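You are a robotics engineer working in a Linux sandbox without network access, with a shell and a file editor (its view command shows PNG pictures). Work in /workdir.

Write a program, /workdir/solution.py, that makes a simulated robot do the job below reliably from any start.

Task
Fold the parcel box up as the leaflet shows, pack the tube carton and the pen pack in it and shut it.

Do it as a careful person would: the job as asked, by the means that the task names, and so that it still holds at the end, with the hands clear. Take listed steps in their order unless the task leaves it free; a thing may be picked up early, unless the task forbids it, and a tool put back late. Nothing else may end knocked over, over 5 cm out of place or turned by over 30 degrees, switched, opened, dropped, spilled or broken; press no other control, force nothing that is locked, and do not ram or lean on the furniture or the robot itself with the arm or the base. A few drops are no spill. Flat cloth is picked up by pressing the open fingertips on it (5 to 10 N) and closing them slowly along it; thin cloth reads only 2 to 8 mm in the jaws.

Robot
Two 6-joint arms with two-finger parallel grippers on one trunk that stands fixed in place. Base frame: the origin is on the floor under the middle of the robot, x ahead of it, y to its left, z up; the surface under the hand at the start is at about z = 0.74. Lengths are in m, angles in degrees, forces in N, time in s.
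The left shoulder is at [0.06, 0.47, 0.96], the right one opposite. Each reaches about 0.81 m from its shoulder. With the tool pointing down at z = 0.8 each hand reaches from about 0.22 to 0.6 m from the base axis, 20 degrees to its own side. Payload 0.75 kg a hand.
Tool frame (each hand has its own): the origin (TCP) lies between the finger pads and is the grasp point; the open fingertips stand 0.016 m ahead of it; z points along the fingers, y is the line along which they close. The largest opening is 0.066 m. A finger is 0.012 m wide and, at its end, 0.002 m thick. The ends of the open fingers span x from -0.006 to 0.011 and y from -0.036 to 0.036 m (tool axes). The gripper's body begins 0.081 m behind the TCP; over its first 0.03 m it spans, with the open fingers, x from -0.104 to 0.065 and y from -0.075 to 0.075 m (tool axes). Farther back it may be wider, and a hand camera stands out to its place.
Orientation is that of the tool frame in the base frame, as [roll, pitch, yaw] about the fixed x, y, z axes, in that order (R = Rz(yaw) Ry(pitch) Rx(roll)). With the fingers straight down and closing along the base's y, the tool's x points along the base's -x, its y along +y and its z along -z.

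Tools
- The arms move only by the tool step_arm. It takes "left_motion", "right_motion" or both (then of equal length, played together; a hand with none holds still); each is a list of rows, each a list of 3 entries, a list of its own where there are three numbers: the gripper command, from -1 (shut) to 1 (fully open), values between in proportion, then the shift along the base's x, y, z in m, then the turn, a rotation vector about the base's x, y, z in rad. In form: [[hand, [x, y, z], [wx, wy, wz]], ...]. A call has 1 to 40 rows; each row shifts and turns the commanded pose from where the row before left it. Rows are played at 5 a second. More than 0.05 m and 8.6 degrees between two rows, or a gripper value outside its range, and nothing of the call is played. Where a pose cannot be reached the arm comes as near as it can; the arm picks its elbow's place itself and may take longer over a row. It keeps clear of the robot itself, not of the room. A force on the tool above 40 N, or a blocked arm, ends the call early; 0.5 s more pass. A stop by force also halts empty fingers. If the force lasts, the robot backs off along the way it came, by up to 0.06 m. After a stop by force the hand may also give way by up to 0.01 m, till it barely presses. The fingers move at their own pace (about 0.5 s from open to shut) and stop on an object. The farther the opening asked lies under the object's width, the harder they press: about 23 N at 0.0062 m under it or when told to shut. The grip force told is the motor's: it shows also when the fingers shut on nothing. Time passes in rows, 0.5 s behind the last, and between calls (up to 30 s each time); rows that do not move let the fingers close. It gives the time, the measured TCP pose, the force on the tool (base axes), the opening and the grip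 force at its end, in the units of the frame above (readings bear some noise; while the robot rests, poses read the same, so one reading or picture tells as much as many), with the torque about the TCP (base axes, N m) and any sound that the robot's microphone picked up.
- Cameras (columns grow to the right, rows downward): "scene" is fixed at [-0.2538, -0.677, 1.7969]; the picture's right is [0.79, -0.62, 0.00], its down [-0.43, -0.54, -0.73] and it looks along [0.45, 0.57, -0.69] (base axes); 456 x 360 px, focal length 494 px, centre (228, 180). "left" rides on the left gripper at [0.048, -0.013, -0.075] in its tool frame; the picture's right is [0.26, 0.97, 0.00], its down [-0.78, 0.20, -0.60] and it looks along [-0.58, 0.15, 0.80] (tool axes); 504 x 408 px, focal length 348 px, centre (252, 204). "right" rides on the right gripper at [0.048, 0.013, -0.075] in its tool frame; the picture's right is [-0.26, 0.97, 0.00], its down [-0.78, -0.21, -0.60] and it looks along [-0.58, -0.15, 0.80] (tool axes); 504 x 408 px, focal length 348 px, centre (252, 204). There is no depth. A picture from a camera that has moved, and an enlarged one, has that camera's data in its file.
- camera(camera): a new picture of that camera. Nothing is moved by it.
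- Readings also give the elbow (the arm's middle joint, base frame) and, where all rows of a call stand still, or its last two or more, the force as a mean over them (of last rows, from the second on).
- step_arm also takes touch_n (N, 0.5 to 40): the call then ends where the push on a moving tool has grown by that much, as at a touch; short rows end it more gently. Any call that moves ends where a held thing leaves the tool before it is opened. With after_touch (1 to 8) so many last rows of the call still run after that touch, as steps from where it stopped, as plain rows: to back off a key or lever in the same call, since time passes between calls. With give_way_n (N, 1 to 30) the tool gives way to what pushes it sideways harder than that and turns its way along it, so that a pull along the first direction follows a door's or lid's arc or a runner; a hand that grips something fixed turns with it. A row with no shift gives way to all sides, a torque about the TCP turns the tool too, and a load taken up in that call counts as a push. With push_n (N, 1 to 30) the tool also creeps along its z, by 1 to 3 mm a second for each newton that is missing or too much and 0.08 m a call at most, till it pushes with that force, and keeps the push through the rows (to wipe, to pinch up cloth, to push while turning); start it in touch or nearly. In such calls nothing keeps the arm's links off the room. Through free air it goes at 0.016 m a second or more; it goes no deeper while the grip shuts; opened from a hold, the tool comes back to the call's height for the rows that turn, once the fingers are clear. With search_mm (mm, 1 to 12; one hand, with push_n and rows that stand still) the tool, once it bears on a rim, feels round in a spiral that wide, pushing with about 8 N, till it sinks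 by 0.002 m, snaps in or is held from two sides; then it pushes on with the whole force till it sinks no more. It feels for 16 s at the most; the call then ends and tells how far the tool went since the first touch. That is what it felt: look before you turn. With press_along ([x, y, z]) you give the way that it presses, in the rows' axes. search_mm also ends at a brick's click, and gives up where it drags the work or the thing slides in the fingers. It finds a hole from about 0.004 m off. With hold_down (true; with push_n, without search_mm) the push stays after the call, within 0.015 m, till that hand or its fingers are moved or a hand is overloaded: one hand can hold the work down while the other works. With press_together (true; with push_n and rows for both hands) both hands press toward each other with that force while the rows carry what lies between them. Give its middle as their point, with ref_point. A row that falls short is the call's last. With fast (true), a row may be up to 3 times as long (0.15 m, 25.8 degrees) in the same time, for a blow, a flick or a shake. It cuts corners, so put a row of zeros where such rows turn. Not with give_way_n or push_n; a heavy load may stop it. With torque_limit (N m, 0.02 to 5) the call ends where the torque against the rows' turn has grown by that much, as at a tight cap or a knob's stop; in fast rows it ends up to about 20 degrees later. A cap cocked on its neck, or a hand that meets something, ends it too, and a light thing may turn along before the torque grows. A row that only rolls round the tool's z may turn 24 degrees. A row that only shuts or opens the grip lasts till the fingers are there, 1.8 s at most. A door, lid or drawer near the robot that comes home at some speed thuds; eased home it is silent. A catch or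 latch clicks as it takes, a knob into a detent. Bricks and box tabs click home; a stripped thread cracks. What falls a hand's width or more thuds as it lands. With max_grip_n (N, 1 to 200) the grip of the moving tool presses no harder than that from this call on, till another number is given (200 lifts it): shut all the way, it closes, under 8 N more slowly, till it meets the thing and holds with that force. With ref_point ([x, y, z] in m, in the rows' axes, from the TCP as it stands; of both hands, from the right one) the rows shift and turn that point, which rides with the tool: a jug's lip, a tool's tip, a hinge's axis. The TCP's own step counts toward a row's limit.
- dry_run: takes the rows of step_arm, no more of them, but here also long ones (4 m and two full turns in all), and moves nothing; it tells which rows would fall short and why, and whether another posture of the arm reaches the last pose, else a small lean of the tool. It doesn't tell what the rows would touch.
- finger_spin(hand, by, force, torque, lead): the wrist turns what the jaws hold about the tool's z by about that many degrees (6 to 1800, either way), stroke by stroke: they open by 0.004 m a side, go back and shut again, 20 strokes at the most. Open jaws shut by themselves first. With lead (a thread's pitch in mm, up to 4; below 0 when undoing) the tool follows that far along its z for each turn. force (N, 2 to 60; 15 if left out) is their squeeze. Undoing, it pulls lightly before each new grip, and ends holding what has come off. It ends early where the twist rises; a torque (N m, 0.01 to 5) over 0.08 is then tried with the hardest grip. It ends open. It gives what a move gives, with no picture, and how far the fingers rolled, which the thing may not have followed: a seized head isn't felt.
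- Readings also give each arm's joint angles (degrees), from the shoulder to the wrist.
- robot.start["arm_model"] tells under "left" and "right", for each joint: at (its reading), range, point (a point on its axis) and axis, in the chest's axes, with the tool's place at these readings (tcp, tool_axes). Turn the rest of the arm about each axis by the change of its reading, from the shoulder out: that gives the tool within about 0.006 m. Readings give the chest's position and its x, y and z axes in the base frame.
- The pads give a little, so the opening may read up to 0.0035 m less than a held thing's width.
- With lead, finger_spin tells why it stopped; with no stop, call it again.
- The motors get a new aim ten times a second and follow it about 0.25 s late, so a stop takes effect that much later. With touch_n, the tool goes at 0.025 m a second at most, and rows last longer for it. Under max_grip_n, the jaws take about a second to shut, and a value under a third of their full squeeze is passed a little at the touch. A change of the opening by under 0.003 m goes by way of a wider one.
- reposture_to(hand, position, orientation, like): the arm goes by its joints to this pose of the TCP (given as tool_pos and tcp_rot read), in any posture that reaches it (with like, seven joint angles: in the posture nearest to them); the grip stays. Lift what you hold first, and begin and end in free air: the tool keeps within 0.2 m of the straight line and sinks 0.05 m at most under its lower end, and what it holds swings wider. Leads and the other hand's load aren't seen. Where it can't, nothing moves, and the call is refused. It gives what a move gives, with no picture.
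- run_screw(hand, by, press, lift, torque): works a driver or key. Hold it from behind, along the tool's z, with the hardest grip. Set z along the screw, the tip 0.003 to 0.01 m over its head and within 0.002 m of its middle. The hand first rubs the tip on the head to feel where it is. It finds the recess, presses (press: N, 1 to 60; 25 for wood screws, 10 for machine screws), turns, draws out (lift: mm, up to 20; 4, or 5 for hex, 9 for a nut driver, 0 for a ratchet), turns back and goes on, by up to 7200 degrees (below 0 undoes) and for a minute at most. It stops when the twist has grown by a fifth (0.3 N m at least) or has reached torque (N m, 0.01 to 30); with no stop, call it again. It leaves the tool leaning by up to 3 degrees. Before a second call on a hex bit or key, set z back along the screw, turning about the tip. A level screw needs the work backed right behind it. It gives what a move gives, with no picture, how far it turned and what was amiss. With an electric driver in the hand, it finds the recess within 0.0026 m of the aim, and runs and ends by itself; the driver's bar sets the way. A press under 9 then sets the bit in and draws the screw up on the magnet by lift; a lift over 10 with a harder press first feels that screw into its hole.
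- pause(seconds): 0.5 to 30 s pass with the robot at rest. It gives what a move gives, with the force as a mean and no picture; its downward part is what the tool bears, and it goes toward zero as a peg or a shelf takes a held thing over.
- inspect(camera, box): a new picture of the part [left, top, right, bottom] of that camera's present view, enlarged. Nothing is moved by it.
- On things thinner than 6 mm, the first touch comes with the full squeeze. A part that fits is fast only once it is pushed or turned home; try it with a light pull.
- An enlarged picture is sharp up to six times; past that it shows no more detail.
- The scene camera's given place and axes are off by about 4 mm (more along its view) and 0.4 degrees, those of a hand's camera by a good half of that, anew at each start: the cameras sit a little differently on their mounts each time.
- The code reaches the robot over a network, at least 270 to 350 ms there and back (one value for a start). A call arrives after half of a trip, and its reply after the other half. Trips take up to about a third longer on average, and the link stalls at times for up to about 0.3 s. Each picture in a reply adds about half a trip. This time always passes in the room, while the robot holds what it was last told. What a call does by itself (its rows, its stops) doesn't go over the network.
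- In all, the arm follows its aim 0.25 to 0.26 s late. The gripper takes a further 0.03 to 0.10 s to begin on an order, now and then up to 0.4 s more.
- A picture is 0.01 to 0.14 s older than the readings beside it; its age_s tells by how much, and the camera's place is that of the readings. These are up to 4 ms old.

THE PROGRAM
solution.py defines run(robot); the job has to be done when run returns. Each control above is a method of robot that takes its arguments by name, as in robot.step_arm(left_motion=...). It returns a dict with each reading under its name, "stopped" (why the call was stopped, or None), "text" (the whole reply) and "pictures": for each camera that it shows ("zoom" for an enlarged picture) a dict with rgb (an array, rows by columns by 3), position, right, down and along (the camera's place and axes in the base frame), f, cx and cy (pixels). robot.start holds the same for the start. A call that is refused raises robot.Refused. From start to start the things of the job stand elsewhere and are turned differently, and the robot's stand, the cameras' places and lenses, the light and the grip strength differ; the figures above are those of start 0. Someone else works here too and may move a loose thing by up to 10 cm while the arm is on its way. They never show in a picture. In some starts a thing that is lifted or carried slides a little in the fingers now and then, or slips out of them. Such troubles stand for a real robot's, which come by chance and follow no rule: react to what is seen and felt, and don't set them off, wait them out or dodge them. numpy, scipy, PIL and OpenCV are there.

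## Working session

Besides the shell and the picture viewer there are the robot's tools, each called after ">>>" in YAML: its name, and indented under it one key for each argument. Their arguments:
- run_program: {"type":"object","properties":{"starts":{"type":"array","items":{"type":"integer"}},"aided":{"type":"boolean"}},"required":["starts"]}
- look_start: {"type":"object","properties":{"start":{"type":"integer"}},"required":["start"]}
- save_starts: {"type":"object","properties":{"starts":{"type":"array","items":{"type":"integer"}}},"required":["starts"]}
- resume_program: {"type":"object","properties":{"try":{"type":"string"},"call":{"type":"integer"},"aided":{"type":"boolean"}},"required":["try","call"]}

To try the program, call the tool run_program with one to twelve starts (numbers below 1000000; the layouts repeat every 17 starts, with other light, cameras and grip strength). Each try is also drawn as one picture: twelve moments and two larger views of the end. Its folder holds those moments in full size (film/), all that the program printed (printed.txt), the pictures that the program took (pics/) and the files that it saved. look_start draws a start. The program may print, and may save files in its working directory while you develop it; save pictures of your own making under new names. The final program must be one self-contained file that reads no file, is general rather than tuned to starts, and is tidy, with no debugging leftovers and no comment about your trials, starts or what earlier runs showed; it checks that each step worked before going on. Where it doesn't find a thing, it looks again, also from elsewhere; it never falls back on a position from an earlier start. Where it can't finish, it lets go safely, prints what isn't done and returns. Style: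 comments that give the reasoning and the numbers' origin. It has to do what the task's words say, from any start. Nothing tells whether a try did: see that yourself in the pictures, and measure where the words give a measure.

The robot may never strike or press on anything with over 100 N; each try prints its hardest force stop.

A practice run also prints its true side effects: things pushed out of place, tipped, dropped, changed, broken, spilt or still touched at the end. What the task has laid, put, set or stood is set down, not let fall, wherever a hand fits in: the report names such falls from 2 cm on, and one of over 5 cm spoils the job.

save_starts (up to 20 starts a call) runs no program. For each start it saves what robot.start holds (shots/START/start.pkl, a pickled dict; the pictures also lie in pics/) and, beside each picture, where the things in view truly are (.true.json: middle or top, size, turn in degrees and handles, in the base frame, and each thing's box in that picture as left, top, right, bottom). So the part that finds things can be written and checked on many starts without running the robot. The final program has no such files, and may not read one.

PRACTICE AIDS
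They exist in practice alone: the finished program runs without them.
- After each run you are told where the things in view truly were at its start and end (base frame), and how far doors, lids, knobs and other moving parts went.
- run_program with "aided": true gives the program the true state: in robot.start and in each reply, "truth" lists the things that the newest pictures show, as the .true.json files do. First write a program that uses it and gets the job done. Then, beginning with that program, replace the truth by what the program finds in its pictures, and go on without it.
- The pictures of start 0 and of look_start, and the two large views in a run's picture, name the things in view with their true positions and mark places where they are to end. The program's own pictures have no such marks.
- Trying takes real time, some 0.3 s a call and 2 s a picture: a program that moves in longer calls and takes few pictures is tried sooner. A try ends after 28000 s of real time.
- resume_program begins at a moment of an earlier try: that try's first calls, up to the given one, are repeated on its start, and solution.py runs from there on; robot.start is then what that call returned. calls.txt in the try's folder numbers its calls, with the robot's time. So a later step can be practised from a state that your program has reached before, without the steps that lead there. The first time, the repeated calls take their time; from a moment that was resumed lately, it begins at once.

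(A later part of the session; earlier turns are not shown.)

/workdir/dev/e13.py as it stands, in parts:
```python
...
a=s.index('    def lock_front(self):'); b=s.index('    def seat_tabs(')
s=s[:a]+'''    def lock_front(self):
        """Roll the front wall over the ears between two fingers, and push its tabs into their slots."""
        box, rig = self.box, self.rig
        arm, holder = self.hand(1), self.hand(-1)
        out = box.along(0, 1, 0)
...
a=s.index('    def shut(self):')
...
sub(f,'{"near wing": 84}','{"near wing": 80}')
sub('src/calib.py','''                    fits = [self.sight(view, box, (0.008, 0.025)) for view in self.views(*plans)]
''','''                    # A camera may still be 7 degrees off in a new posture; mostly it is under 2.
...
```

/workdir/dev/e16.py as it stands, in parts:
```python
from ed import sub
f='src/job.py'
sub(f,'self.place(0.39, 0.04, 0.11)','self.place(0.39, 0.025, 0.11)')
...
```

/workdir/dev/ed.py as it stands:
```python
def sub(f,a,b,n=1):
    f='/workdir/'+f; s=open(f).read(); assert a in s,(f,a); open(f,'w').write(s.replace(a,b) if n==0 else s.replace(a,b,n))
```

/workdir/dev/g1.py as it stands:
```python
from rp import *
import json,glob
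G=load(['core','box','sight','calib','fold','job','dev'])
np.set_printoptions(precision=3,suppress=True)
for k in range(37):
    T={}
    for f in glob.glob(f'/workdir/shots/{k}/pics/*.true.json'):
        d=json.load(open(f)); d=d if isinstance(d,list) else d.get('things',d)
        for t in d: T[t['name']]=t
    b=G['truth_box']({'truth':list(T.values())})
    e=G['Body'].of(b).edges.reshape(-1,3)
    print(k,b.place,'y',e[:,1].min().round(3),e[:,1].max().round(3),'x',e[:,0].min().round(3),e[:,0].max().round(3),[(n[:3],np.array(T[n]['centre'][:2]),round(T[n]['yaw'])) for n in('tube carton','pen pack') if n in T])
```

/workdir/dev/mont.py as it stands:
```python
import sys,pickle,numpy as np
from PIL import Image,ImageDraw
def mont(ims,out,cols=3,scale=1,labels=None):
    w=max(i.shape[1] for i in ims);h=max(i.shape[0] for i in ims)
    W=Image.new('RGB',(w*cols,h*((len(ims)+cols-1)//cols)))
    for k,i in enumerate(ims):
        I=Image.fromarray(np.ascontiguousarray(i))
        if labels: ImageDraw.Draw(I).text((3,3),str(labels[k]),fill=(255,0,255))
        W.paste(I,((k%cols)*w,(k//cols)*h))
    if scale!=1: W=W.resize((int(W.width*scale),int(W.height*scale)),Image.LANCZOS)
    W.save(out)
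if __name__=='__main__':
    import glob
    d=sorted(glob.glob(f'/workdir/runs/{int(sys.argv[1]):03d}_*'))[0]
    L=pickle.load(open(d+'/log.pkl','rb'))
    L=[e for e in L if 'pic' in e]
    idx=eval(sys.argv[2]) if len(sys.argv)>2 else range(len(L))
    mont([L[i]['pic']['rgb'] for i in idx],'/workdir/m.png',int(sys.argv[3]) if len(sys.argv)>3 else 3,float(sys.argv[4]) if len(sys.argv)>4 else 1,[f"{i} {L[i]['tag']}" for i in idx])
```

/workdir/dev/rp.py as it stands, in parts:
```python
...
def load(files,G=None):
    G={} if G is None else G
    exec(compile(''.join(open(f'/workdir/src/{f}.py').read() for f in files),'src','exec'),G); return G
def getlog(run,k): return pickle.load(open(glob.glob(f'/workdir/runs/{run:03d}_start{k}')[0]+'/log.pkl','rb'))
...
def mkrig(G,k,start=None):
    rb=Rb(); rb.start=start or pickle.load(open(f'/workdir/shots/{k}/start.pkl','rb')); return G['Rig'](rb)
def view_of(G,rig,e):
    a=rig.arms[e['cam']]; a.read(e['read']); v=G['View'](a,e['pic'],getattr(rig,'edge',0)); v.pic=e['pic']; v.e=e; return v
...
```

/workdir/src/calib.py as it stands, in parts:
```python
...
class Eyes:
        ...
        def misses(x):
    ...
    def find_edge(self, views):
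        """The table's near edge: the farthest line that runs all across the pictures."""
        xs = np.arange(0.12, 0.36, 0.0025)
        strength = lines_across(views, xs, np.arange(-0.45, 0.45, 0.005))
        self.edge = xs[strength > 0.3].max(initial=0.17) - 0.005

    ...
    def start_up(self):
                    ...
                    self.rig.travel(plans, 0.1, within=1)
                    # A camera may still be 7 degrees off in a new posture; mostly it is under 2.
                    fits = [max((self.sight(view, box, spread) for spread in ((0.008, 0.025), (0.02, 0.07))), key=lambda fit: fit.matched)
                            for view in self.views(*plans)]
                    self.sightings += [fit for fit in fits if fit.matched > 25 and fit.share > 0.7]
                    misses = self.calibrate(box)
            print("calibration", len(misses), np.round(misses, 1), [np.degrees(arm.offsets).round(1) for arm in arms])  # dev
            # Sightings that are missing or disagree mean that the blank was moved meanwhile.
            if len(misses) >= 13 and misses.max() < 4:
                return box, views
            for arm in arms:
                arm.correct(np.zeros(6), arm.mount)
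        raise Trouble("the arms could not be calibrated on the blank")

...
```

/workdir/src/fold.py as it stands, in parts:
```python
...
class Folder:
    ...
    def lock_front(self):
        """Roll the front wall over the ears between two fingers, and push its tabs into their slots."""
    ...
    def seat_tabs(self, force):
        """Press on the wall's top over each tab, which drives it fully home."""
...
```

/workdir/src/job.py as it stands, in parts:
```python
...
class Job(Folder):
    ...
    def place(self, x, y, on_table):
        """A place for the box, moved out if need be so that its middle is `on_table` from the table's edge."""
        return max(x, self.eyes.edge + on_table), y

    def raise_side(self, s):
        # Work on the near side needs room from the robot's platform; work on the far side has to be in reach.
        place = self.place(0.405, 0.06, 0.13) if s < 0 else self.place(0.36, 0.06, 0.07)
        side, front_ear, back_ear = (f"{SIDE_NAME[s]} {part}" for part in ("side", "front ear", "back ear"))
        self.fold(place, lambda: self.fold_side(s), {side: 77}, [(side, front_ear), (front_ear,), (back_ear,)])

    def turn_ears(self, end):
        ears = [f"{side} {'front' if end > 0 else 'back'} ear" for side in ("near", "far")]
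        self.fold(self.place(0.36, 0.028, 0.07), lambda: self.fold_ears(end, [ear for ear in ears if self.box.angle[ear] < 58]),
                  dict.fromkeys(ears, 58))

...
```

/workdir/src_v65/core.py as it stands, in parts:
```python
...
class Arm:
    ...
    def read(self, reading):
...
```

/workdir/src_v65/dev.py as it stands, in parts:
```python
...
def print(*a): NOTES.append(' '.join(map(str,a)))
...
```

```bash
cd /workdir/dev; python3 t.py "[(.45,.12,80,.32,0,0,0)]" 2>&1 | cut -c1-150; python3 g1.py
```

```text
0.45 0.12 80 0.32 0 0 0
finding th       t=45 gap=586 low=69 reach=0.399 qm=38 q4=31 plat=93 y=-0.424..0.439 {}
raising th       t=64 gap=92 low=70 reach=0.541 qm=16 q4=51 plat=159 y=-0.166..0.165 {}
raising the near side TROUBLE the left hand cannot reach [0.397 0.14  0.788]
raising th near side t=110 gap=32 low=24 reach=0.575 qm=11 q4=30 plat=95 y=-0.084..0.221 {'L near front ear': (0, 0), 'L near side': (1, 0)}
raising th       t=129 gap=72 low=70 reach=0.546 qm=16 q4=35 plat=144 y=-0.166..0.106 {}
raising th far side t=215 gap=21 low=24 reach=0.589 qm=3 q4=27 plat=114 y=-0.084..0.221 {'L far front ear': (0, 0), 'L far side': (0, 0), 'L near fron
turning in       t=236 gap=53 low=62 reach=0.580 qm=19 q4=29 plat=115 y=-0.198..0.106 {}
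turning in near fron t=271 gap=40 low=29 reach=0.559 qm=17 q4=30 plat=144 y=-0.063..0.156 {'L far front ear': (0, 0), 'L far side': (6, 24)}
turning in near back t=333 gap=32 low=29 reach=0.584 qm=6 q4=32 plat=26 y=-0.098..0.119 {'R near back ear': (0, 0), 'R far back ear': (0, 0), 'R far s
locking th top   t=383 gap=12 low=24 reach=0.585 qm=3 q4=34 plat=34 y=0.019..0.323 {'R near side': (0, 0)}
locking th front t=461 gap=16 low=13 reach=0.585 qm=7 q4=30 plat=144 y=-0.106..0.332 {'L inner': (0, 8), 'L front': (0, 0), 'L top': (0, 36)}
folding th       t=494 gap=85 low=88 reach=0.534 qm=23 q4=36 plat=106 y=0.084..0.260 {'L near front ear': (0, 4), 'L front': (0, 4), 'L top': (0, 24),
folding th back  t=535 gap=115 low=26 reach=0.506 qm=27 q4=43 plat=174 y=-0.242..0.260 {'L front': (0, 4), 'L top': (0, 24), 'L inner': (0, 4)}
folding th near wing t=584 gap=22 low=20 reach=0.535 qm=16 q4=30 plat=43 y=-0.207..-0.017 {'R near wing': (0, 0), 'L lid': (0, 4), 'R flap': (0, 36), 
folding th       t=601 gap=89 low=88 reach=0.557 qm=22 q4=37 plat=90 y=0.216..0.260 {'L front': (0, 4), 'L top': (0, 24), 'L inner': (0, 4), 'L far fr
folding th far wing t=643 gap=13 low=20 reach=0.560 qm=10 q4=40 plat=174 y=-0.207..-0.017 {'R far wing': (0, 0), 'L lid': (0, 4), 'R flap': (0, 36), '
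folding th flap  t=679 gap=28 low=25 reach=0.582 qm=15 q4=37 plat=144 y=-0.268..-0.020 {'L lid': (0, 4), 'R flap': (0, 0), 'R lid': (0, 0)}
folding th       t=699 gap=76 low=88 reach=0.562 qm=21 q4=42 plat=146 y=0.081..0.260 {'L front': (0, 4), 'L top': (0, 24), 'L inner': (0, 4)}
folding th back  t=736 gap=75 low=27 reach=0.557 qm=28 q4=34 plat=82 y=-0.336..-0.232 {'L top': (3, 44), 'L inner': (4, 44), 'L near side': (0, 8), 'L
packing          t=774 gap=326 low=69 reach=0.589 qm=4 q4=33 plat=115 y=-0.434..0.016 {}
packing          t=812 gap=259 low=69 reach=0.586 qm=11 q4=33 plat=140 y=0.004..0.441 {'L top': (5, 40), 'L inner': (4, 40)}
shutting t back,lid t=890 gap=29 low=42 reach=0.585 qm=18 q4=34 plat=82 y=0.000..0.000 {'L top': (3, 44), 'L inner': (4, 44), 'L near side': (0, 8), '
park             t=904 gap=126 low=91 reach=0.552 qm=30 q4=41 plat=163 y=0.000..0.000 {}
0 [ 0.346  0.224 -4.608] y -0.099 0.409 x 0.2 0.496 [('tub', array([0.379, 0.504]), 63), ('pen', array([ 0.402, -0.307]), -64)]
1 [0.424 0.027 1.431] y -0.297 0.213 x 0.265 0.573 [('tub', array([0.349, 0.321]), -64), ('pen', array([ 0.441, -0.358]), 44)]
2 [0.446 0.064 1.414] y -0.26 0.251 x 0.283 0.597 [('tub', array([0.328, 0.384]), -169), ('pen', array([ 0.369, -0.331]), 126)]
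3 [0.365 0.232 1.466] y -0.09 0.417 x 0.215 0.511 [('tub', array([0.404, 0.493]), 114), ('pen', array([ 0.37 , -0.177]), 34)]
4 [0.37  0.096 0.995] y -0.208 0.289 x 0.125 0.549 [('tub', array([0.336, 0.452]), -32), ('pen', array([ 0.405, -0.34 ]), -98)]
5 [0.44  0.086 1.187] y -0.234 0.281 x 0.229 0.609 [('tub', array([0.494, 0.344]), -1), ('pen', array([ 0.48 , -0.405]), -101)]
6 [0.431 0.041 1.187] y -0.279 0.236 x 0.22 0.6 [('tub', array([0.367, 0.386]), 37), ('pen', array([ 0.467, -0.343]), -60)]
7 [ 0.325  0.046 -4.328] y -0.274 0.241 x 0.157 0.537 [('tub', array([0.34, 0.37]), -16), ('pen', array([ 0.425, -0.402]), 73)]
8 [0.444 0.202 1.257] y -0.121 0.396 x 0.246 0.608 [('tub', array([0.501, 0.484]), 7), ('pen', array([ 0.39 , -0.206]), 81)]
9 [0.454 0.127 1.396] y -0.197 0.315 x 0.287 0.606 [('tub', array([0.544, 0.4  ]), -158), ('pen', array([ 0.544, -0.263]), -7)]
10 [0.289 0.129 1.536] y -0.19 0.311 x 0.15 0.428 [('pen', array([ 0.376, -0.247]), 85)]
11 [0.365 0.142 1.012] y -0.163 0.336 x 0.123 0.543 [('tub', array([0.389, 0.402]), -131), ('pen', array([ 0.394, -0.266]), -24)]
12 [0.403 0.109 1.012] y -0.196 0.303 x 0.161 0.581 [('tub', array([0.506, 0.403]), -112), ('pen', array([ 0.338, -0.331]), -57)]
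13 [0.415 0.093 1.396] y -0.231 0.281 x 0.248 0.567 [('tub', array([0.453, 0.344]), -149), ('pen', array([ 0.489, -0.32 ]), -141)]
14 [0.446 0.071 1.449] y -0.252 0.257 x 0.291 0.594 [('tub', array([0.449, 0.378]), -24), ('pen', array([ 0.358, -0.326]), 150)]
15 [ 0.41  -0.077 -1.047] y -0.271 0.232 x 0.174 0.586 [('tub', array([0.329, 0.355]), -30), ('pen', array([ 0.338, -0.344]), -99)]
16 [ 0.444 -0.094 -1.676] y -0.279 0.229 x 0.298 0.594 [('tub', array([0.354, 0.364]), -139), ('pen', array([ 0.421, -0.434]), -175)]
17 [ 0.346  0.224 -4.608] y -0.099 0.409 x 0.2 0.496 [('tub', array([0.379, 0.504]), 63), ('pen', array([ 0.402, -0.307]), -64)]
18 [0.424 0.027 1.431] y -0.297 0.213 x 0.265 0.573 [('tub', array([0.349, 0.321]), -64), ('pen', array([ 0.441, -0.358]), 44)]
19 [0.446 0.064 1.414] y -0.26 0.251 x 0.283 0.597 [('tub', array([0.328, 0.384]), -169), ('pen', array([ 0.369, -0.331]), 126)]
20 [0.365 0.232 1.466] y -0.09 0.417 x 0.215 0.511 [('tub', array([0.404, 0.493]), 114), ('pen', array([ 0.37 , -0.177]), 34)]
21 [0.369 0.096 0.995] y -0.208 0.289 x 0.124 0.548 [('tub', array([0.336, 0.452]), -32), ('pen', array([ 0.405, -0.34 ]), -98)]
22 [0.44  0.086 1.187] y -0.234 0.281 x 0.229 0.609 [('tub', array([0.494, 0.344]), -1), ('pen', array([ 0.48 , -0.405]), -101)]
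23 [0.431 0.041 1.187] y -0.279 0.236 x 0.22 0.6 [('tub', array([0.367, 0.386]), 37), ('pen', array([ 0.467, -0.343]), -60)]
24 [ 0.325  0.047 -4.328] y -0.273 0.242 x 0.157 0.537 [('tub', array([0.34, 0.37]), -16), ('pen', array([ 0.425, -0.402]), 73)]
25 [0.444 0.202 1.257] y -0.121 0.396 x 0.246 0.608 [('tub', array([0.501, 0.484]), 7), ('pen', array([ 0.39 , -0.206]), 81)]
26 [0.454 0.127 1.396] y -0.197 0.315 x 0.287 0.606 [('tub', array([0.544, 0.401]), -158), ('pen', array([ 0.544, -0.262]), -7)]
27 [0.289 0.129 1.536] y -0.19 0.311 x 0.15 0.428 [('tub', array([0.357, 0.44 ]), -118), ('pen', array([ 0.376, -0.247]), 85)]
28 [0.365 0.142 1.012] y -0.163 0.336 x 0.123 0.543 [('tub', array([0.39 , 0.402]), -131), ('pen', array([ 0.394, -0.266]), -24)]
29 [0.403 0.109 1.012] y -0.196 0.303 x 0.161 0.581 [('tub', array([0.506, 0.403]), -112), ('pen', array([ 0.338, -0.331]), -57)]
30 [0.415 0.093 1.396] y -0.231 0.281 x 0.248 0.567 [('tub', array([0.453, 0.344]), -149), ('pen', array([ 0.489, -0.32 ]), -141)]
31 [0.446 0.071 1.449] y -0.252 0.257 x 0.291 0.594 [('tub', array([0.449, 0.378]), -24), ('pen', array([ 0.358, -0.326]), 150)]
32 [ 0.41  -0.077 -1.047] y -0.271 0.232 x 0.174 0.586 [('tub', array([0.329, 0.355]), -30), ('pen', array([ 0.338, -0.344]), -99)]
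33 [ 0.444 -0.094 -1.676] y -0.279 0.229 x 0.298 0.594 [('tub', array([0.354, 0.364]), -139), ('pen', array([ 0.421, -0.434]), -175)]
34 [ 0.346  0.224 -4.608] y -0.099 0.409 x 0.2 0.496 [('tub', array([0.379, 0.504]), 63), ('pen', array([ 0.402, -0.307]), -64)]
35 [0.424 0.027 1.431] y -0.297 0.213 x 0.265 0.573 [('tub', array([0.349, 0.321]), -64), ('pen', array([ 0.441, -0.358]), 44)]
36 [0.446 0.064 1.414] y -0.26 0.251 x 0.283 0.597 [('tub', array([0.328, 0.384]), -169), ('pen', array([ 0.369, -0.331]), 126)]
```

```bash
cd /workdir/dev; cat fz.py; cat > e1.py <<'E'
from rp import *
G=load(['core','box','sight','calib','fold','job','dev'])
for run,k in ((65,9),(68,26),(68,18),(68,23),(68,30),(65,8),(68,3),(68,33)):
    L=getlog(run,k); rig=mkrig(G,k); lk=next(e for e in L if e['call']=='look')
    for n,c in lk['cal'].items(): a=rig.arms[n]; a.offsets,a.mount,a.grey=c
    V=[view_of(G,rig,e) for e in L if 'pic' in e][:4]
    xs=np.arange(0.12,0.36,0.0025); s=G['lines_across'](V,xs,np.arange(-.45,.45,.005))
    print(run,k,round(lk['edge'],4),[(round(x,4),round(float(v),2)) for x,v in zip(xs,s) if v>.2][-8:])
E
python3 e1.py
```

```text
"""feasible y-interval per stage, x and heading error"""
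import sys; sys.path.insert(0,'/workdir/dev')
from off import *
G=load(['core','box','sight','calib','fold','job'])
S0={}; S1={'near side':87}; S2={**S1,'far side':85}; S3={**S2,**{f'{a} {b} ear':83 for a in('near','far') for b in('front','back')}}; S4={**S3,'top':52}; S5={**S3,'front':90,'top':90,'inner':90}; S6={**S5,'back':8}; S7={**S6,'near wing':98,'far wing':98,'flap':66}; S8={**S7,'back':38,'lid':8}
ST={'near':(S0,lambda J:J.fold_side(-1),(.39,.405,.42,.435)),'far':(S1,lambda J:J.fold_side(1),(.345,.36,.375)),
'fe':(S2,lambda J:J.fold_ears(1,['near front ear','far front ear']),(.345,.36,.375)),'be':(S2,lambda J:J.fold_ears(-1,['near back ear','far back ear']),(.345,.36,.375)),
'curl':(S3,lambda J:J.curl_front(),(.345,.36,.375)),'lock':(S4,lambda J:J.lock_front(),(.345,.36,.375)),
'bend':(S5,lambda J:J.bend_back(),(.395,.415)),'nw':(S6,lambda J:J.fold_wing(-1),(.395,.415)),'fw':(S6,lambda J:J.fold_wing(1),(.35,.38)),'fl':(S6,lambda J:J.fold_flap(),(.35,.38)),
'raise':(S7,lambda J:J.raise_back(),(.38,.42)),'shut':(S8,lambda J:J.shut(),(.38,.42))}
inv=G['inverse']; W={}
def inverse(name,p,R):
    q=inv(name,p,R)
    if q is not None and W.get('on'):
        W['r']=max(W['r'],np.linalg.norm(p-R[:,2]*G['WRIST_TO_TCP']-G['SHOULDER'][name]))
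    return q
G['inverse']=inverse
def ok(st,x,y,dh):
    def Mk(rig,box): j=G['Job'](rig); j.box=box; return j
    G['Mk']=Mk; J=make(G,x,y,90+np.degrees(dh),ST[st][0],verbose=False,cls='Mk'); J.rig.clicks=0; W.update(on=1,r=0)
    try: ST[st][1](J); return '#' if W['r']<.586 else '+' if W['r']<.596 else '~'
    except G['Trouble'] as e: return 'l' if 'left' in str(e) else 'r'
    finally: W['on']=0
for st in sys.argv[1].split(','):
    ys=np.arange(.0,.101,.01)+(.11 if st in('bend','nw','fw','fl') else 0)
    print(st,'y from',ys[0],'step .01; dh -.08 | 0 | .08')
    for x in ST[st][2]: print(f'  {x:.3f}',' | '.join(''.join(ok(st,x,y,dh) for y in ys) for dh in(-.08,0,.08)),flush=True)Traceback (most recent call last):
  File "/workdir/dev/e1.py", line 6, in <module>
    V=[view_of(G,rig,e) for e in L if 'pic' in e][:4]
       ~~~~~~~^^^^^^^^^
  File "/workdir/dev/rp.py", line 13, in view_of
    a=rig.arms[e['cam']]; a.read(e['read']); v=G['View'](a,e['pic'],getattr(rig,'edge',0)); v.pic=e['pic']; v.e=e; return v
      ~~~~~~~~^^^^^^^^^^
KeyError: 'scene'
```

```bash
cd /workdir/dev; sed -i "s/for e in L if 'pic' in e\]\[:4\]/for e in [e for e in L if 'pic' in e][:4]]/" e1.py; python3 e1.py
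python3 - <<'E'
s=open('fz.py').read()
s=s.replace("(.39,.405,.42,.435)","(.405,.42,.435,.45)").replace("(.345,.36,.375)","(.36,.375,.39,.40)").replace("(.38,.42)","(.39,.42,.435)").replace("(.35,.38)","(.36,.39,.40)").replace("ys=np.arange(.0,.101,.01)","ys=np.arange(-.02,.101,.01)").replace("J.lock_front()","(J.lock_front(),J.seat_tabs(10))")
open('fz.py','w').write(s)
E
time python3 fz.py near,far,fe,be,curl,lock,fw,fl,raise,shut
```

```text
65 9 0.3125 [(np.float64(0.1675), 1.72), (np.float64(0.17), 1.64), (np.float64(0.1725), 0.4), (np.float64(0.2975), 0.42), (np.float64(0.3), 0.56), (np.float64(0.3025), 0.71), (np.float64(0.305), 0.77), (np.float64(0.3075), 0.43)]
68 26 0.3175 [(np.float64(0.17), 1.46), (np.float64(0.1725), 0.62), (np.float64(0.2975), 0.36), (np.float64(0.3), 0.8), (np.float64(0.3025), 1.13), (np.float64(0.305), 1.19), (np.float64(0.3075), 0.64), (np.float64(0.31), 0.28)]
68 18 0.2475 [(np.float64(0.25), 0.22), (np.float64(0.2525), 1.13), (np.float64(0.255), 1.23), (np.float64(0.2575), 1.27), (np.float64(0.26), 1.0)]
68 23 0.165 [(np.float64(0.2575), 0.93), (np.float64(0.26), 1.17), (np.float64(0.2625), 1.14), (np.float64(0.265), 0.88)]
68 30 0.2525 [(np.float64(0.17), 1.7), (np.float64(0.1725), 1.7), (np.float64(0.175), 0.91), (np.float64(0.255), 0.58), (np.float64(0.2575), 0.99), (np.float64(0.26), 0.98), (np.float64(0.2625), 0.76), (np.float64(0.265), 0.34)]
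65 8 0.2375 [(np.float64(0.255), 0.31), (np.float64(0.2575), 0.95), (np.float64(0.26), 1.02), (np.float64(0.2625), 1.08), (np.float64(0.265), 0.66)]
68 3 0.165 [(np.float64(0.1975), 0.79), (np.float64(0.2), 1.15), (np.float64(0.2025), 1.16), (np.float64(0.205), 1.14), (np.float64(0.2075), 0.3)]
68 33 0.165 [(np.float64(0.2025), 0.25), (np.float64(0.205), 0.42), (np.float64(0.2075), 0.42), (np.float64(0.21), 0.29)]
near y from -0.02 step .01; dh -.08 | 0 | .08
  0.405 llll+######## | lll########## | l+###########
  0.420 llllll####### | lllll######## | lll#########r
  0.435 llllllll##### | lllllll####rr | lllll#####rrr
  0.450 lllllllllllrr | lllllllll#rrr | lllllll#rrrrr
far y from -0.02 step .01; dh -.08 | 0 | .08
  0.360 lllll++###### | llll+######## | ll++#########
  0.375 lllllll++#### | lllll~+###### | llll+########
  0.390 lllllllll++## | lllllll++#### | llllll+######
  0.400 lllllllllll+# | lllllllll++## | lllllll++####
fe y from -0.02 step .01; dh -.08 | 0 | .08
  0.360 ############# | ############# | #############
  0.375 ############# | ############# | #############
  0.390 +############ | ############# | #############
  0.400 ++########### | +############ | #############
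be y from -0.02 step .01; dh -.08 | 0 | .08
  0.360 #########+~rr | ########+~rrr | #######+~rrrr
  0.375 ########+~rrr | #######+rrrrr | ######+rrrrrr
  0.390 #######+rrrrr | #####++rrrrrr | ####++rrrrrrr
  0.400 ######+rrrrrr | ####++rrrrrrr | ###++rrrrrrrr
curl y from -0.02 step .01; dh -.08 | 0 | .08
  0.360 ########rrrrr | ########rrrrr | ########rrrrr
  0.375 ########rrrrr | #######rrrrrr | #######rrrrrr
  0.390 #######rrrrrr | ######rrrrrrr | ######rrrrrrr
  0.400 ######rrrrrrr | ######rrrrrrr | #####rrrrrrrr
lock y from -0.02 step .01; dh -.08 | 0 | .08
  0.360 ############# | ############# | #############
  0.375 ############# | ############# | #############
  0.390 ############# | ############# | #############
  0.400 ############# | ############# | #############
fw y from 0.09 step .01; dh -.08 | 0 | .08
  0.360 +############ | l+########### | l+###########
  0.390 lll########## | lll+######### | lll+#########
  0.400 lll+######### | llll+######## | llll+######rr
fl y from 0.09 step .01; dh -.08 | 0 | .08
  0.360 ############# | ############# | #############
  0.390 +############ | l############ | l+###########
  0.400 l+########### | l+########### | ll+##########
raise y from -0.02 step .01; dh -.08 | 0 | .08
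  0.390 ############# | ############# | #############
  0.420 ############# | ############# | #############
  0.435 ############# | ############# | #############
shut y from -0.02 step .01; dh -.08 | 0 | .08
  0.390 ############# | ############# | #############
  0.420 ############# | ############# | #############
  0.435 ############# | ############# | #############
real	1m3.045s
user	1m2.501s
sys	0m0.073s
```

```bash
cd /workdir; python3 - <<'E'
import sys; sys.path.insert(0,'dev')
from ed import sub
sub('src/calib.py',"""            if len(misses) >= 13 and misses.max() < 4:
                return box, views""","""            if len(misses) >= 13 and misses.max() < 4:
                self.find_edge(views)       # only now do both cameras put it at the same place
                return box, views""")
sub('src/job.py','''        """A place for the box, moved out if need be so that its middle is `on_table` from the table's edge."""
        return max(x, self.eyes.edge + on_table), y''','''        """A place for the box, moved out till its middle is `on_table` from the table's edge, as far as the arms reach."""
        return np.clip(self.eyes.edge + on_table, x, x + 0.027), y''')
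sub('src/job.py','self.place(0.36, 0.06, 0.07)','self.place(0.36, 0.072, 0.07)')
sub('src/job.py','self.place(0.36, 0.028, 0.07)','self.place(0.36, 0.02, 0.07)',0)
E
cd dev; python3 k1.py 68 18,33,31 "flap in" "back off" BW,LID,FL 2; grep -h -A12 "flap in" ../runs/068_start{23,30,32}/notes.txt | cut -c1-220
```

```text
#### 18
486 BW90 LID70 FL116 @397,28 [-0.1 44.5 84.3] L25 F[-3.3  5.   2.1] w38.2 g1 [  1.8 -83.4  38.4] L-45 F[-1.4 -4.5  2.1] w0.0 g25 
487 BW90 LID83 FL94 @398,28 [-2.  49.9 60. ] L6 F[-1.4  4.3  1.9] w46.0 g0 [  1.  -83.2  38.3] L-45 F[-0.6 -3.9  1.3] w0.0 g26 
488 BW88 LID86 FL92 @397,33 [-2.1 52.4 55. ] L6 F[ 2.5 -2.  -0.9] w61.9 g0 [ -1.8 -84.6  38.2] L-45 F[-0.1 -0.5  1.1] w0.0 g25 
489 BW89 LID88 FL91 @396,34 [-1.7 55.4 50.6] L6 F[ 0.3 -1.3  3.3] w61.9 g0 [ -0.8 -85.5  38.2] L-45 F[-1.  -1.3  0.2] w0.0 g26 
490 BW89 LID92 FL88 @396,34 [-2.5 57.3 43.5] L6 F[ 1.  -0.5  2.4] w61.7 g0 [ -0.8 -85.4  38.2] L-45 F[-1.1 -0.8  0.3] w0.0 g26 
491 BW90 LID93 FL87 @396,34 [-2.7 57.5 40.8] L6 F[ 1.4 -0.9  5. ] w61.8 g1 [ -0.8 -85.2  38.3] L-45 F[ 0.2 -0.3  0.8] w0.0 g26 
493 BW87 LID93 FL86 @396,34 [ 1.6 58.1 85.1] L6 F[-0.  -0.9 -2.9] w61.8 g0 [ -0.8 -84.6  38.1] L-45 F[-0.8  0.1  0.2] w0.0 g26 
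494 BW87 LID93 FL86 @396,34 [ 2.2 57.7 85.9] L6 F[-0.1  0.5 -2.2] w61.8 g0 [   1.1 -129.6   50.9] L-45 F[ 2.3  2.2 -2.9] w0.0 g26 
#### 33
460 BW90 LID68 FL114 @397,-28 [-4.6 43.3 84.5] L25 F[-2.5  5.4  1.9] w38.3 g1 [ -2.1 -84.7  35.6] L-45 F[-0.5 -4.5  0.9] w0.0 g18 
461 BW86 LID86 FL105 @395,-33 [-6.  42.5 58.6] L6 F[-1.5  3.   4.2] w49.7 g9 [ -3.3 -86.9  35.3] L-45 F[-1.9 -4.5 -0.6] w0.0 g18 
462 BW87 LID86 FL90 @395,-38 [-6.3 45.5 56.3] L7 F[ 1.6 -4.1 -0.3] w62.1 g0 [ -5.7 -89.4  35.7] L-45 F[-1.7 -1.1 -0.3] w0.0 g18 
463 BW88 LID88 FL90 @395,-39 [-5.9 48.3 51.5] L6 F[ 0.1 -0.6 10.8] w61.9 g0 [ -5.5 -90.2  35.8] L-45 F[-1.4 -0.4  0.8] w0.0 g17 
464 BW88 LID88 FL90 @395,-39 [-5.8 48.2 51.5] L6 F[-2.4  2.4 16.1] w61.9 g0 [ -5.4 -90.   35.9] L-45 F[-1.3 -1.   0.1] w0.0 g18 
465 BW87 LID89 FL90 @395,-39 [-5.5 47.4 51.6] L6 F[-2.5  2.  21.2] w62.2 g0 [ -5.3 -89.9  35.8] L-45 F[-0.9 -1.1 -0.1] w0.0 g17 
467 BW87 LID89 FL90 @395,-39 [-2.7 51.6 83.2] L6 F[ 0.1 -0.9 -2.6] w62.1 g0 [ -5.1 -89.   36.2] L-45 F[-1.   0.1  1.6] w0.0 g18 
468 BW87 LID89 FL90 @395,-39 [-2.3 51.2 84.3] L6 F[ 0.3 -0.7 -1.5] w62.1 g0 [  -2.4 -132.    48.1] L-45 F[ 2.   2.4 -2.6] w0.0 g18 
#### 31
539 BW88 LID68 FL110 @394,33 [ 0.8 42.9 88.5] L25 F[-2.4  4.7  1.2] w38.5 g1 [  1.8 -85.4  36.7] L-45 F[-1.7 -4.9  1.5] w0.0 g15 
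540 BW90 LID82 FL95 @395,33 [-0.4 49.1 60.9] L6 F[-1.9  4.   0.9] w46.5 g2 [  0.7 -83.4  37.7] L-45 F[-1.6 -3.   0.8] w0.0 g15 
541 BW90 LID83 FL94 @394,37 [-0.3 51.  58.2] L6 F[ 2.6 -4.4 -0.3] w61.6 g0 [ -0.9 -84.8  37.8] L-45 F[-1.6 -1.4  0.6] w0.0 g14 
542 BW90 LID86 FL93 @394,37 [-2.1 55.3 52.8] L6 F[-0.2 -1.1  2.1] w61.6 g0 [ -1.1 -84.4  37.9] L-45 F[-0.5 -0.3  0.6] w0.0 g15 
543 BW90 LID90 FL90 @394,37 [-2.5 56.6 46. ] L6 F[ 1.  -1.2  1.9] w61.6 g0 [ -0.9 -84.1  37.9] L-45 F[-0.  -0.5 -0.2] w0.0 g15 
544 BW90 LID92 FL89 @394,37 [-2.5 56.9 42.2] L6 F[ 1.  -2.5  2.1] w61.6 g0 [ -0.9 -84.   37.9] L-45 F[-1.6 -0.9  0. ] w0.0 g14 
546 BW90 LID92 FL88 @394,37 [ 0.9 55.7 86.6] L6 F[ 0.5  0.8 -2.6] w61.5 g0 [ -0.7 -83.7  37.8] L-45 F[-0.1 -1.7 -0.4] w0.0 g16 
547 BW87 LID91 FL88 @394,38 [ 1.2 54.3 87.4] L6 F[-0.5 -0.7 -2. ] w61.5 g0 [   1.8 -129.2   50.2] L-45 F[ 3.2  2.6 -2.4] w0.0 g15 
543 flap in FW=89 WT=87 IW=92 BW=88 LID=73 FL=114 FS=nan FFE=90 FBE=89 FaW=98 NS=nan NFE=90 NBE=89 NW=96 @0.389,0.037,90 r [  2.9 -89.9  38.1] F[-2.2 -6.7  1.4] w0.1 l [ 2.9 40.2 85.3] F[-3.1  6.1  2.1] w38.6
544 rolled FW=89 WT=87 IW=92 BW=88 LID=85 FL=92 FS=nan FFE=90 FBE=89 FaW=98 NS=nan NFE=90 NBE=89 NW=96 @0.390,0.037,90 r [  2.7 -89.6  38.1] F[-1.6 -5.2  0.7] w0.1 l [ 0.9 44.5 60. ] F[-1.4  4.8  1.8] w46.3
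545 eased FW=89 WT=87 IW=92 BW=87 LID=87 FL=90 FS=nan FFE=90 FBE=89 FaW=98 NS=nan NFE=90 NBE=89 NW=96 @0.388,0.042,-270 r [  0.9 -90.7  38.6] F[-1.7  0.2  1.1] w0.1 l [ 0.5 47.  56.1] F[ 3.3 -3.7 -1. ] w62.7
549 home FW=89 WT=87 IW=92 BW=88 LID=95 FL=85 FS=nan FFE=90 FBE=89 FaW=nan NS=90 NFE=90 NBE=89 NW=95 @0.388,0.042,-270 r [  1.2 -89.6  38.3] F[-0.1 -0.7  0.6] w0.1 l [-0.4 51.8 40.5] F[-0.9 -0.8  7. ] w62.3
550 top off FW=89 WT=87 IW=92 BW=87 LID=95 FL=85 FS=nan FFE=90 FBE=89 FaW=98 NS=nan NFE=90 NBE=89 NW=95 @0.388,0.042,-270 r [  1.3 -89.6  38.2] F[-0.8 -1.2 -0.2] w0.1 l [ 2.3 51.3 84.1] F[-0.1  0.3 -2.2] w62.3
551 back off FW=89 WT=87 IW=92 BW=87 LID=95 FL=85 FS=nan FFE=90 FBE=89 FaW=98 NS=nan NFE=90 NBE=89 NW=95 @0.388,0.042,-270 r [   2.2 -130.8   51.1] F[ 2.2  1.5 -0.9] w0.1 l [ 2.6 51.1 85.1] F[ 0.6 -0.7 -1.6] w62.3
== 555 t=1392 shutting the lid: FW=89 WT=87 IW=92 BW=87 LID=95 FL=85 FS=90 FFE=90 FBE=89 FaW=98 NS=90 NFE=90 NBE=89 NW=95 @0.388,0.042,90 moved [ 2.1  8.4 -0.4] err [ 4.3 -2.7  0. ] sh 0.99 {'BW': 89, 'LID': 90, 'FL': 10
== 559 t=1400 shutting the lid: FW=89 WT=87 IW=92 BW=87 LID=95 FL=85 FS=90 FFE=90 FBE=89 FaW=98 NS=90 NFE=90 NBE=89 NW=95 @0.388,0.042,90 moved [ 2.1  8.3 -0.5] err [ 4.4 -2.8 -0.1] sh 0.99 {'BW': 88, 'LID': 90, 'FL': 10
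END FW=89 WT=87 IW=92 BW=87 LID=95 FL=85 FS=90 FFE=90 FBE=89 FaW=98 NS=90 NFE=90 NBE=89 NW=95 @0.388,0.042,90
--
478 flap in FW=89 WT=84 IW=95 BW=88 LID=69 FL=111 FS=nan FFE=90 FBE=89 FaW=99 NS=nan NFE=90 NBE=89 NW=97 @0.397,0.033,-269 r [  3.4 -86.   37. ] F[ 1.2 -2.4 -0.6] w0.1 l [ 1.8 41.6 85.6] F[-2.4  4.7  1.3] w38.4
479 rolled FW=89 WT=84 IW=95 BW=88 LID=85 FL=92 FS=nan FFE=90 FBE=89 FaW=99 NS=nan NFE=90 NBE=89 NW=97 @0.396,0.034,-269 r [  3.1 -86.7  36.4] F[ 0.7 -1.  -0.4] w0.1 l [ 0.8 45.3 59.4] F[-1.8  4.3  1.5] w46.1
480 eased FW=89 WT=84 IW=95 BW=87 LID=86 FL=90 FS=nan FFE=90 FBE=89 FaW=99 NS=nan NFE=90 NBE=89 NW=97 @0.394,0.038,-268 r [ -0.2 -87.8  36.4] F[ 0.8 -0.1 -1. ] w0.1 l [ 1.  48.7 57.1] F[ 2.7 -4.2  0.2] w62.2
484 home FW=89 WT=84 IW=95 BW=88 LID=95 FL=85 FS=nan FFE=90 FBE=89 FaW=nan NS=90 NFE=90 NBE=89 NW=97 @0.394,0.039,-268 r [ -1.1 -88.5  36.4] F[ 0.4  0.7 -0.5] w0.1 l [-0.3 53.6 39.8] F[-1.1  0.7  7. ] w62.0
485 top off FW=89 WT=84 IW=95 BW=88 LID=95 FL=85 FS=nan FFE=90 FBE=89 FaW=99 NS=nan NFE=90 NBE=89 NW=97 @0.394,0.039,-268 r [ -1.1 -88.5  36.5] F[-0.3  0.2  0.2] w0.1 l [ 4.7 52.  84.2] F[ 0.8 -0.4 -1.8] w62.0
486 back off FW=89 WT=84 IW=95 BW=88 LID=95 FL=85 FS=nan FFE=90 FBE=89 FaW=99 NS=nan NFE=90 NBE=89 NW=97 @0.394,0.039,-268 r [   1.8 -129.9   48.6] F[ 2.9  1.5 -2.8] w0.1 l [ 5.4 51.  85.8] F[ 1.3 -0.7 -2.2] w62.0
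== 490 t=1252 shutting the lid: FW=89 WT=84 IW=95 BW=88 LID=95 FL=85 FS=90 FFE=90 FBE=89 FaW=99 NS=90 NFE=90 NBE=89 NW=97 @0.394,0.039,92 moved [ 0.7  8.9 -0.2] err [ 3.7 -1.2 -0.9] sh 1.00 {'BW': 89, 'LID': 90, 'FL': 10
== 494 t=1259 shutting the lid: FW=89 WT=84 IW=95 BW=88 LID=95 FL=85 FS=90 FFE=90 FBE=89 FaW=99 NS=90 NFE=90 NBE=89 NW=97 @0.394,0.039,92 moved [ 0.7  8.8 -0.2] err [ 3.7 -1.4 -0.9] sh 0.99 {'BW': 88, 'LID': 90, 'FL': 10
END FW=89 WT=84 IW=95 BW=88 LID=95 FL=85 FS=90 FFE=90 FBE=89 FaW=99 NS=90 NFE=90 NBE=89 NW=97 @0.394,0.039,92
--
501 flap in FW=89 WT=89 IW=90 BW=90 LID=68 FL=113 FS=nan FFE=90 FBE=90 FaW=98 NS=nan NFE=90 NBE=90 NW=94 @0.388,-0.031,-90 l [  5.4 -84.1  35.7] F[-1.9 -5.6 -0.3] w0.0 r [ 0.9 44.3 85.1] F[-3.1  5.6  1.8] w38.1
502 rolled FW=89 WT=89 IW=90 BW=90 LID=84 FL=94 FS=nan FFE=90 FBE=90 FaW=98 NS=nan NFE=90 NBE=90 NW=94 @0.388,-0.031,-90 l [  5.6 -83.4  35.7] F[-1.7 -4.9  0.5] w0.0 r [ 1.2 50.4 57.9] F[-2.8  5.6  2.2] w45.8
503 eased FW=89 WT=89 IW=90 BW=89 LID=86 FL=92 FS=nan FFE=90 FBE=90 FaW=98 NS=nan NFE=90 NBE=90 NW=94 @0.386,-0.037,-90 l [  2.3 -84.4  35.9] F[-1.3 -1.6  0.3] w0.0 r [ 0.6 49.5 54.8] F[ 2.5 -3.2 -0.2] w62.1
507 home FW=89 WT=89 IW=90 BW=89 LID=93 FL=87 FS=nan FFE=90 FBE=90 FaW=nan NS=90 NFE=90 NBE=90 NW=94 @0.386,-0.038,-90 l [  3.2 -84.7  36.1] F[-0.7 -1.7  0.1] w0.0 r [-0.3 54.5 40.9] F[-0.7 -0.   8.6] w62.5
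508 top off FW=89 WT=89 IW=90 BW=89 LID=93 FL=87 FS=nan FFE=90 FBE=90 FaW=nan NS=90 NFE=90 NBE=90 NW=94 @0.386,-0.038,-90 l [  3.2 -84.6  36.1] F[ 0.1 -1.2  1.3] w0.0 r [ 2.  55.1 83.1] F[-0.3 -0.  -0.5] w62.5
509 back off FW=89 WT=89 IW=90 BW=89 LID=93 FL=87 FS=nan FFE=90 FBE=90 FaW=nan NS=90 NFE=90 NBE=90 NW=94 @0.386,-0.038,-90 l [   4.8 -126.8   48.4] F[ 1.7  2.4 -1.9] w0.0 r [ 2.  54.9 84. ] F[-0.3  0.2 -2.1] w62.5
== 513 t=1308 shutting the lid: FW=89 WT=89 IW=90 BW=89 LID=93 FL=87 FS=89 FFE=90 FBE=90 FaW=98 NS=90 NFE=90 NBE=90 NW=94 @0.386,-0.038,-90 moved [-0.2 -8.6  0.2] err [ 4.1 -0.4 -0.1] sh 0.98 {'BW': 89, 'LID': 89, 'FL': 
END FW=89 WT=89 IW=90 BW=89 LID=93 FL=87 FS=89 FFE=90 FBE=90 FaW=98 NS=90 NFE=90 NBE=90 NW=94 @0.386,-0.038,-90
```

```bash
cd /workdir/dev; grep -h -E "seated|let go|SOUND" ../runs/068_start{3,18,19,21,23,24,29,30,31,32,33}/notes.txt | sed -E 's/ (FS|FFE|FBE|NS|NFE|NBE)=[-0-9a-z]+//g' | cut -c1-170; grep -h END ../runs/068_start*/notes.txt
```

```text
SOUND 259 0.0001], [-0.0005, 0.0001, 1.0]] heard: click, click stops so far: 1, the hardes
260 let go FW=90 WT=80 IW=99 @0.355,0.030,89 l [-0.9 75.5 64.9] F[ 0.7 -0.4 -2.6] w30.4
268 seated FW=90 WT=80 IW=99 @0.355,0.030,89 l [-53.3  79.2  47.5] F[-1.3  1.1 20.9] w0.2
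274 seated FW=90 WT=80 IW=99 @0.355,0.030,89 l [45.1 79.4 47.6] F[-3.3  2.8 19.9] w0.2
SOUND 257  1.0, 0.0], [-0.0004, 0.0, 1.0]] heard: click, click
258 let go FW=89 WT=80 IW=99 @0.360,0.031,88 l [-1.8 74.8 63.8] F[ 0.2 -0.1 -1.6] w29.7
266 seated FW=89 WT=88 IW=91 @0.360,0.031,88 l [-51.6  75.8  49.1] F[ 0.6 -1.2 17.9] w0.0
272 seated FW=90 WT=88 IW=91 @0.359,0.032,88 l [46.7 78.1 48.8] F[-0.1 -0.  20.7] w0.0
SOUND 285  1.0, 0.0], [-0.0004, 0.0, 1.0]] heard: click, click
286 let go FW=90 WT=79 IW=100 @0.360,0.038,90 l [-0.4 76.5 65.6] F[-0.3  0.2 -1.6] w30.3
295 seated FW=89 WT=88 IW=92 @0.360,0.038,90 l [-52.2  77.2  48.5] F[ 0.8 -1.3 19.7] w0.1
301 seated FW=89 WT=89 IW=90 @0.360,0.039,90 l [47.2 74.4 48.3] F[ 1.6 -1.7 19. ] w0.1
261 let go FW=90 WT=80 IW=99 @0.356,0.040,89 l [ 4.  76.3 65.7] F[ 0.4  0.  -2.6] w30.1
SOUND 269 .0001], [-0.0002, -0.0001, 1.0]] heard: click, click
269 seated FW=89 WT=92 IW=87 @0.356,0.040,89 l [-47.1  76.6  48.9] F[ 0.3 -1.3 20.7] w0.2
275 seated FW=89 WT=92 IW=87 @0.356,0.041,89 l [53.  76.3 48.6] F[-0.7 -0.3 20.8] w0.2
SOUND 294 0.0001], [-0.0005, 0.0001, 1.0]] heard: click, click
295 let go FW=89 WT=80 IW=99 @0.353,0.034,89 l [ 9.7 72.6 65.7] F[ 0.1  0.3 -2.7] w30.0
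303 seated FW=89 WT=82 IW=97 @0.353,0.034,89 l [-47.   76.1  49.2] F[-0.1  0.5 19.1] w0.1
308 seated FW=90 WT=90 IW=90 @0.353,0.035,89 l [51.9 73.6 48.4] F[-0.2 -0.1 23.9] w0.1
SOUND 280 0.0001], [-0.0005, 0.0001, 1.0]] heard: click, click
281 let go FW=90 WT=80 IW=99 @0.353,0.044,-269 l [10.7 71.1 63.4] F[ 1.6 -1.  -1.7] w30.4
290 seated FW=90 WT=80 IW=99 @0.353,0.044,-269 l [-42.3  75.4  48.6] F[-0.5  0.5 23.3] w0.0
294 seated FW=90 WT=91 IW=88 @0.353,0.044,-269 l [59.3 70.8 48.4] F[-1.6  2.  22.8] w0.0
SOUND 281 0.0, 1.0, 0.0], [0.0, 0.0, 1.0]] heard: click, click
281 let go FW=90 WT=79 IW=100 @0.356,0.038,-270 l [ 1.8 71.3 63.7] F[ 0.2  0.4 -1.5] w29.9
290 seated FW=90 WT=79 IW=100 @0.356,0.038,-270 l [-50.6  78.   45.8] F[-0.4  1.8 18.7] w0.0
296 seated FW=90 WT=83 IW=96 @0.356,0.038,-270 l [50.2 74.  47.1] F[-0.9  2.  20. ] w0.0
SOUND 263 0.0001], [-0.0005, 0.0001, 1.0]] heard: click, click
264 let go FW=90 WT=79 IW=100 @0.348,0.039,90 l [ 8.2 72.3 67. ] F[-0.5  1.  -0.8] w30.7
273 seated FW=89 WT=82 IW=97 @0.348,0.039,90 l [-46.2  77.5  48.3] F[-0.9  0.3 23.1] w0.0
278 seated FW=89 WT=83 IW=96 @0.348,0.039,90 l [51.3 76.7 48.1] F[ 3.3 -2.7 17.9] w0.0
SOUND 312  1.0, 0.0], [-0.0003, 0.0, 1.0]] heard: click, click stops so far: 1, the hardes
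313 let go FW=89 WT=80 IW=99 @0.362,0.029,-270 l [-0.6 75.9 63. ] F[ 1.1  0.1 -2.5] w30.8
322 seated FW=89 WT=84 IW=95 @0.362,0.029,-270 l [-51.5  78.4  50.1] F[ 0.5 -1.8 20.1] w0.0
327 seated FW=89 WT=92 IW=87 @0.361,0.029,-270 l [47.3 79.  48.6] F[-2.   1.3 21.4] w0.0
SOUND 288  1.0, 0.0], [-0.0004, 0.0, 1.0]] heard: click, click
289 let go FW=89 WT=80 IW=99 @0.349,-0.034,-90 r [ 3.5 76.4 64.2] F[-0.2  0.1 -2.6] w30.5
297 seated FW=89 WT=90 IW=89 @0.349,-0.034,-90 r [-46.   75.9  49. ] F[ 2.1 -1.  20.4] w0.0
303 seated FW=89 WT=91 IW=88 @0.348,-0.034,-90 r [52.9 77.3 48.7] F[-1.1  0.8 20.5] w0.0
SOUND 245  1.0, 0.0], [-0.0004, 0.0, 1.0]] heard: click, click
246 let go FW=89 WT=80 IW=99 @0.359,-0.027,-91 r [ 0.3 76.5 65.3] F[ 0.1  0.3 -2.5] w30.4
254 seated FW=89 WT=83 IW=96 @0.359,-0.027,-91 r [-50.9  78.1  48.2] F[-0.7 -0.2 20.5] w0.1
260 seated FW=89 WT=83 IW=96 @0.359,-0.028,-91 r [50.4 76.7 48.4] F[ 0.4  0.2 17.3] w0.1
END FW=89 WT=85 IW=94 BW=87 LID=93 FL=86 FS=89 FFE=90 FBE=89 FaW=98 NS=89 NFE=90 NBE=89 NW=96 @0.396,0.034,90
END FW=89 WT=86 IW=93 BW=88 LID=95 FL=85 FS=90 FFE=90 FBE=89 FaW=98 NS=90 NFE=90 NBE=89 NW=97 @0.400,0.035,91
END FW=89 WT=90 IW=90 BW=88 LID=94 FL=86 FS=90 FFE=90 FBE=90 FaW=98 NS=90 NFE=90 NBE=90 NW=97 @0.392,0.035,91
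END FW=89 WT=87 IW=92 BW=87 LID=95 FL=85 FS=90 FFE=90 FBE=89 FaW=98 NS=90 NFE=90 NBE=89 NW=95 @0.388,0.042,90
END FW=89 WT=88 IW=91 BW=88 LID=95 FL=85 FS=90 FFE=90 FBE=89 FaW=99 NS=90 NFE=90 NBE=89 NW=93 @0.387,0.038,90
END NFE=49 @0.453,0.061,88
END FW=89 WT=83 IW=96 BW=88 LID=94 FL=85 FS=90 FFE=90 FBE=90 FaW=99 NS=90 NFE=90 NBE=89 NW=96 @0.391,0.042,91
END FW=89 WT=81 IW=98 BW=87 LID=93 FL=87 FS=89 FFE=90 FBE=89 FaW=100 NS=90 NFE=90 NBE=89 NW=96 @0.393,0.032,90
END FW=89 WT=84 IW=95 BW=88 LID=95 FL=85 FS=90 FFE=90 FBE=89 FaW=99 NS=90 NFE=90 NBE=89 NW=97 @0.394,0.039,92
END FW=89 WT=89 IW=90 BW=87 LID=91 FL=88 FS=89 FFE=90 FBE=89 FaW=99 NS=90 NFE=90 NBE=89 NW=94 @0.394,0.038,90
END FW=89 WT=89 IW=90 BW=89 LID=93 FL=87 FS=89 FFE=90 FBE=90 FaW=98 NS=90 NFE=90 NBE=90 NW=94 @0.386,-0.038,-90
END FW=89 WT=83 IW=96 BW=87 LID=89 FL=90 FS=89 FFE=90 FBE=89 FaW=97 NS=89 NFE=90 NBE=89 NW=93 @0.395,-0.039,-90
```

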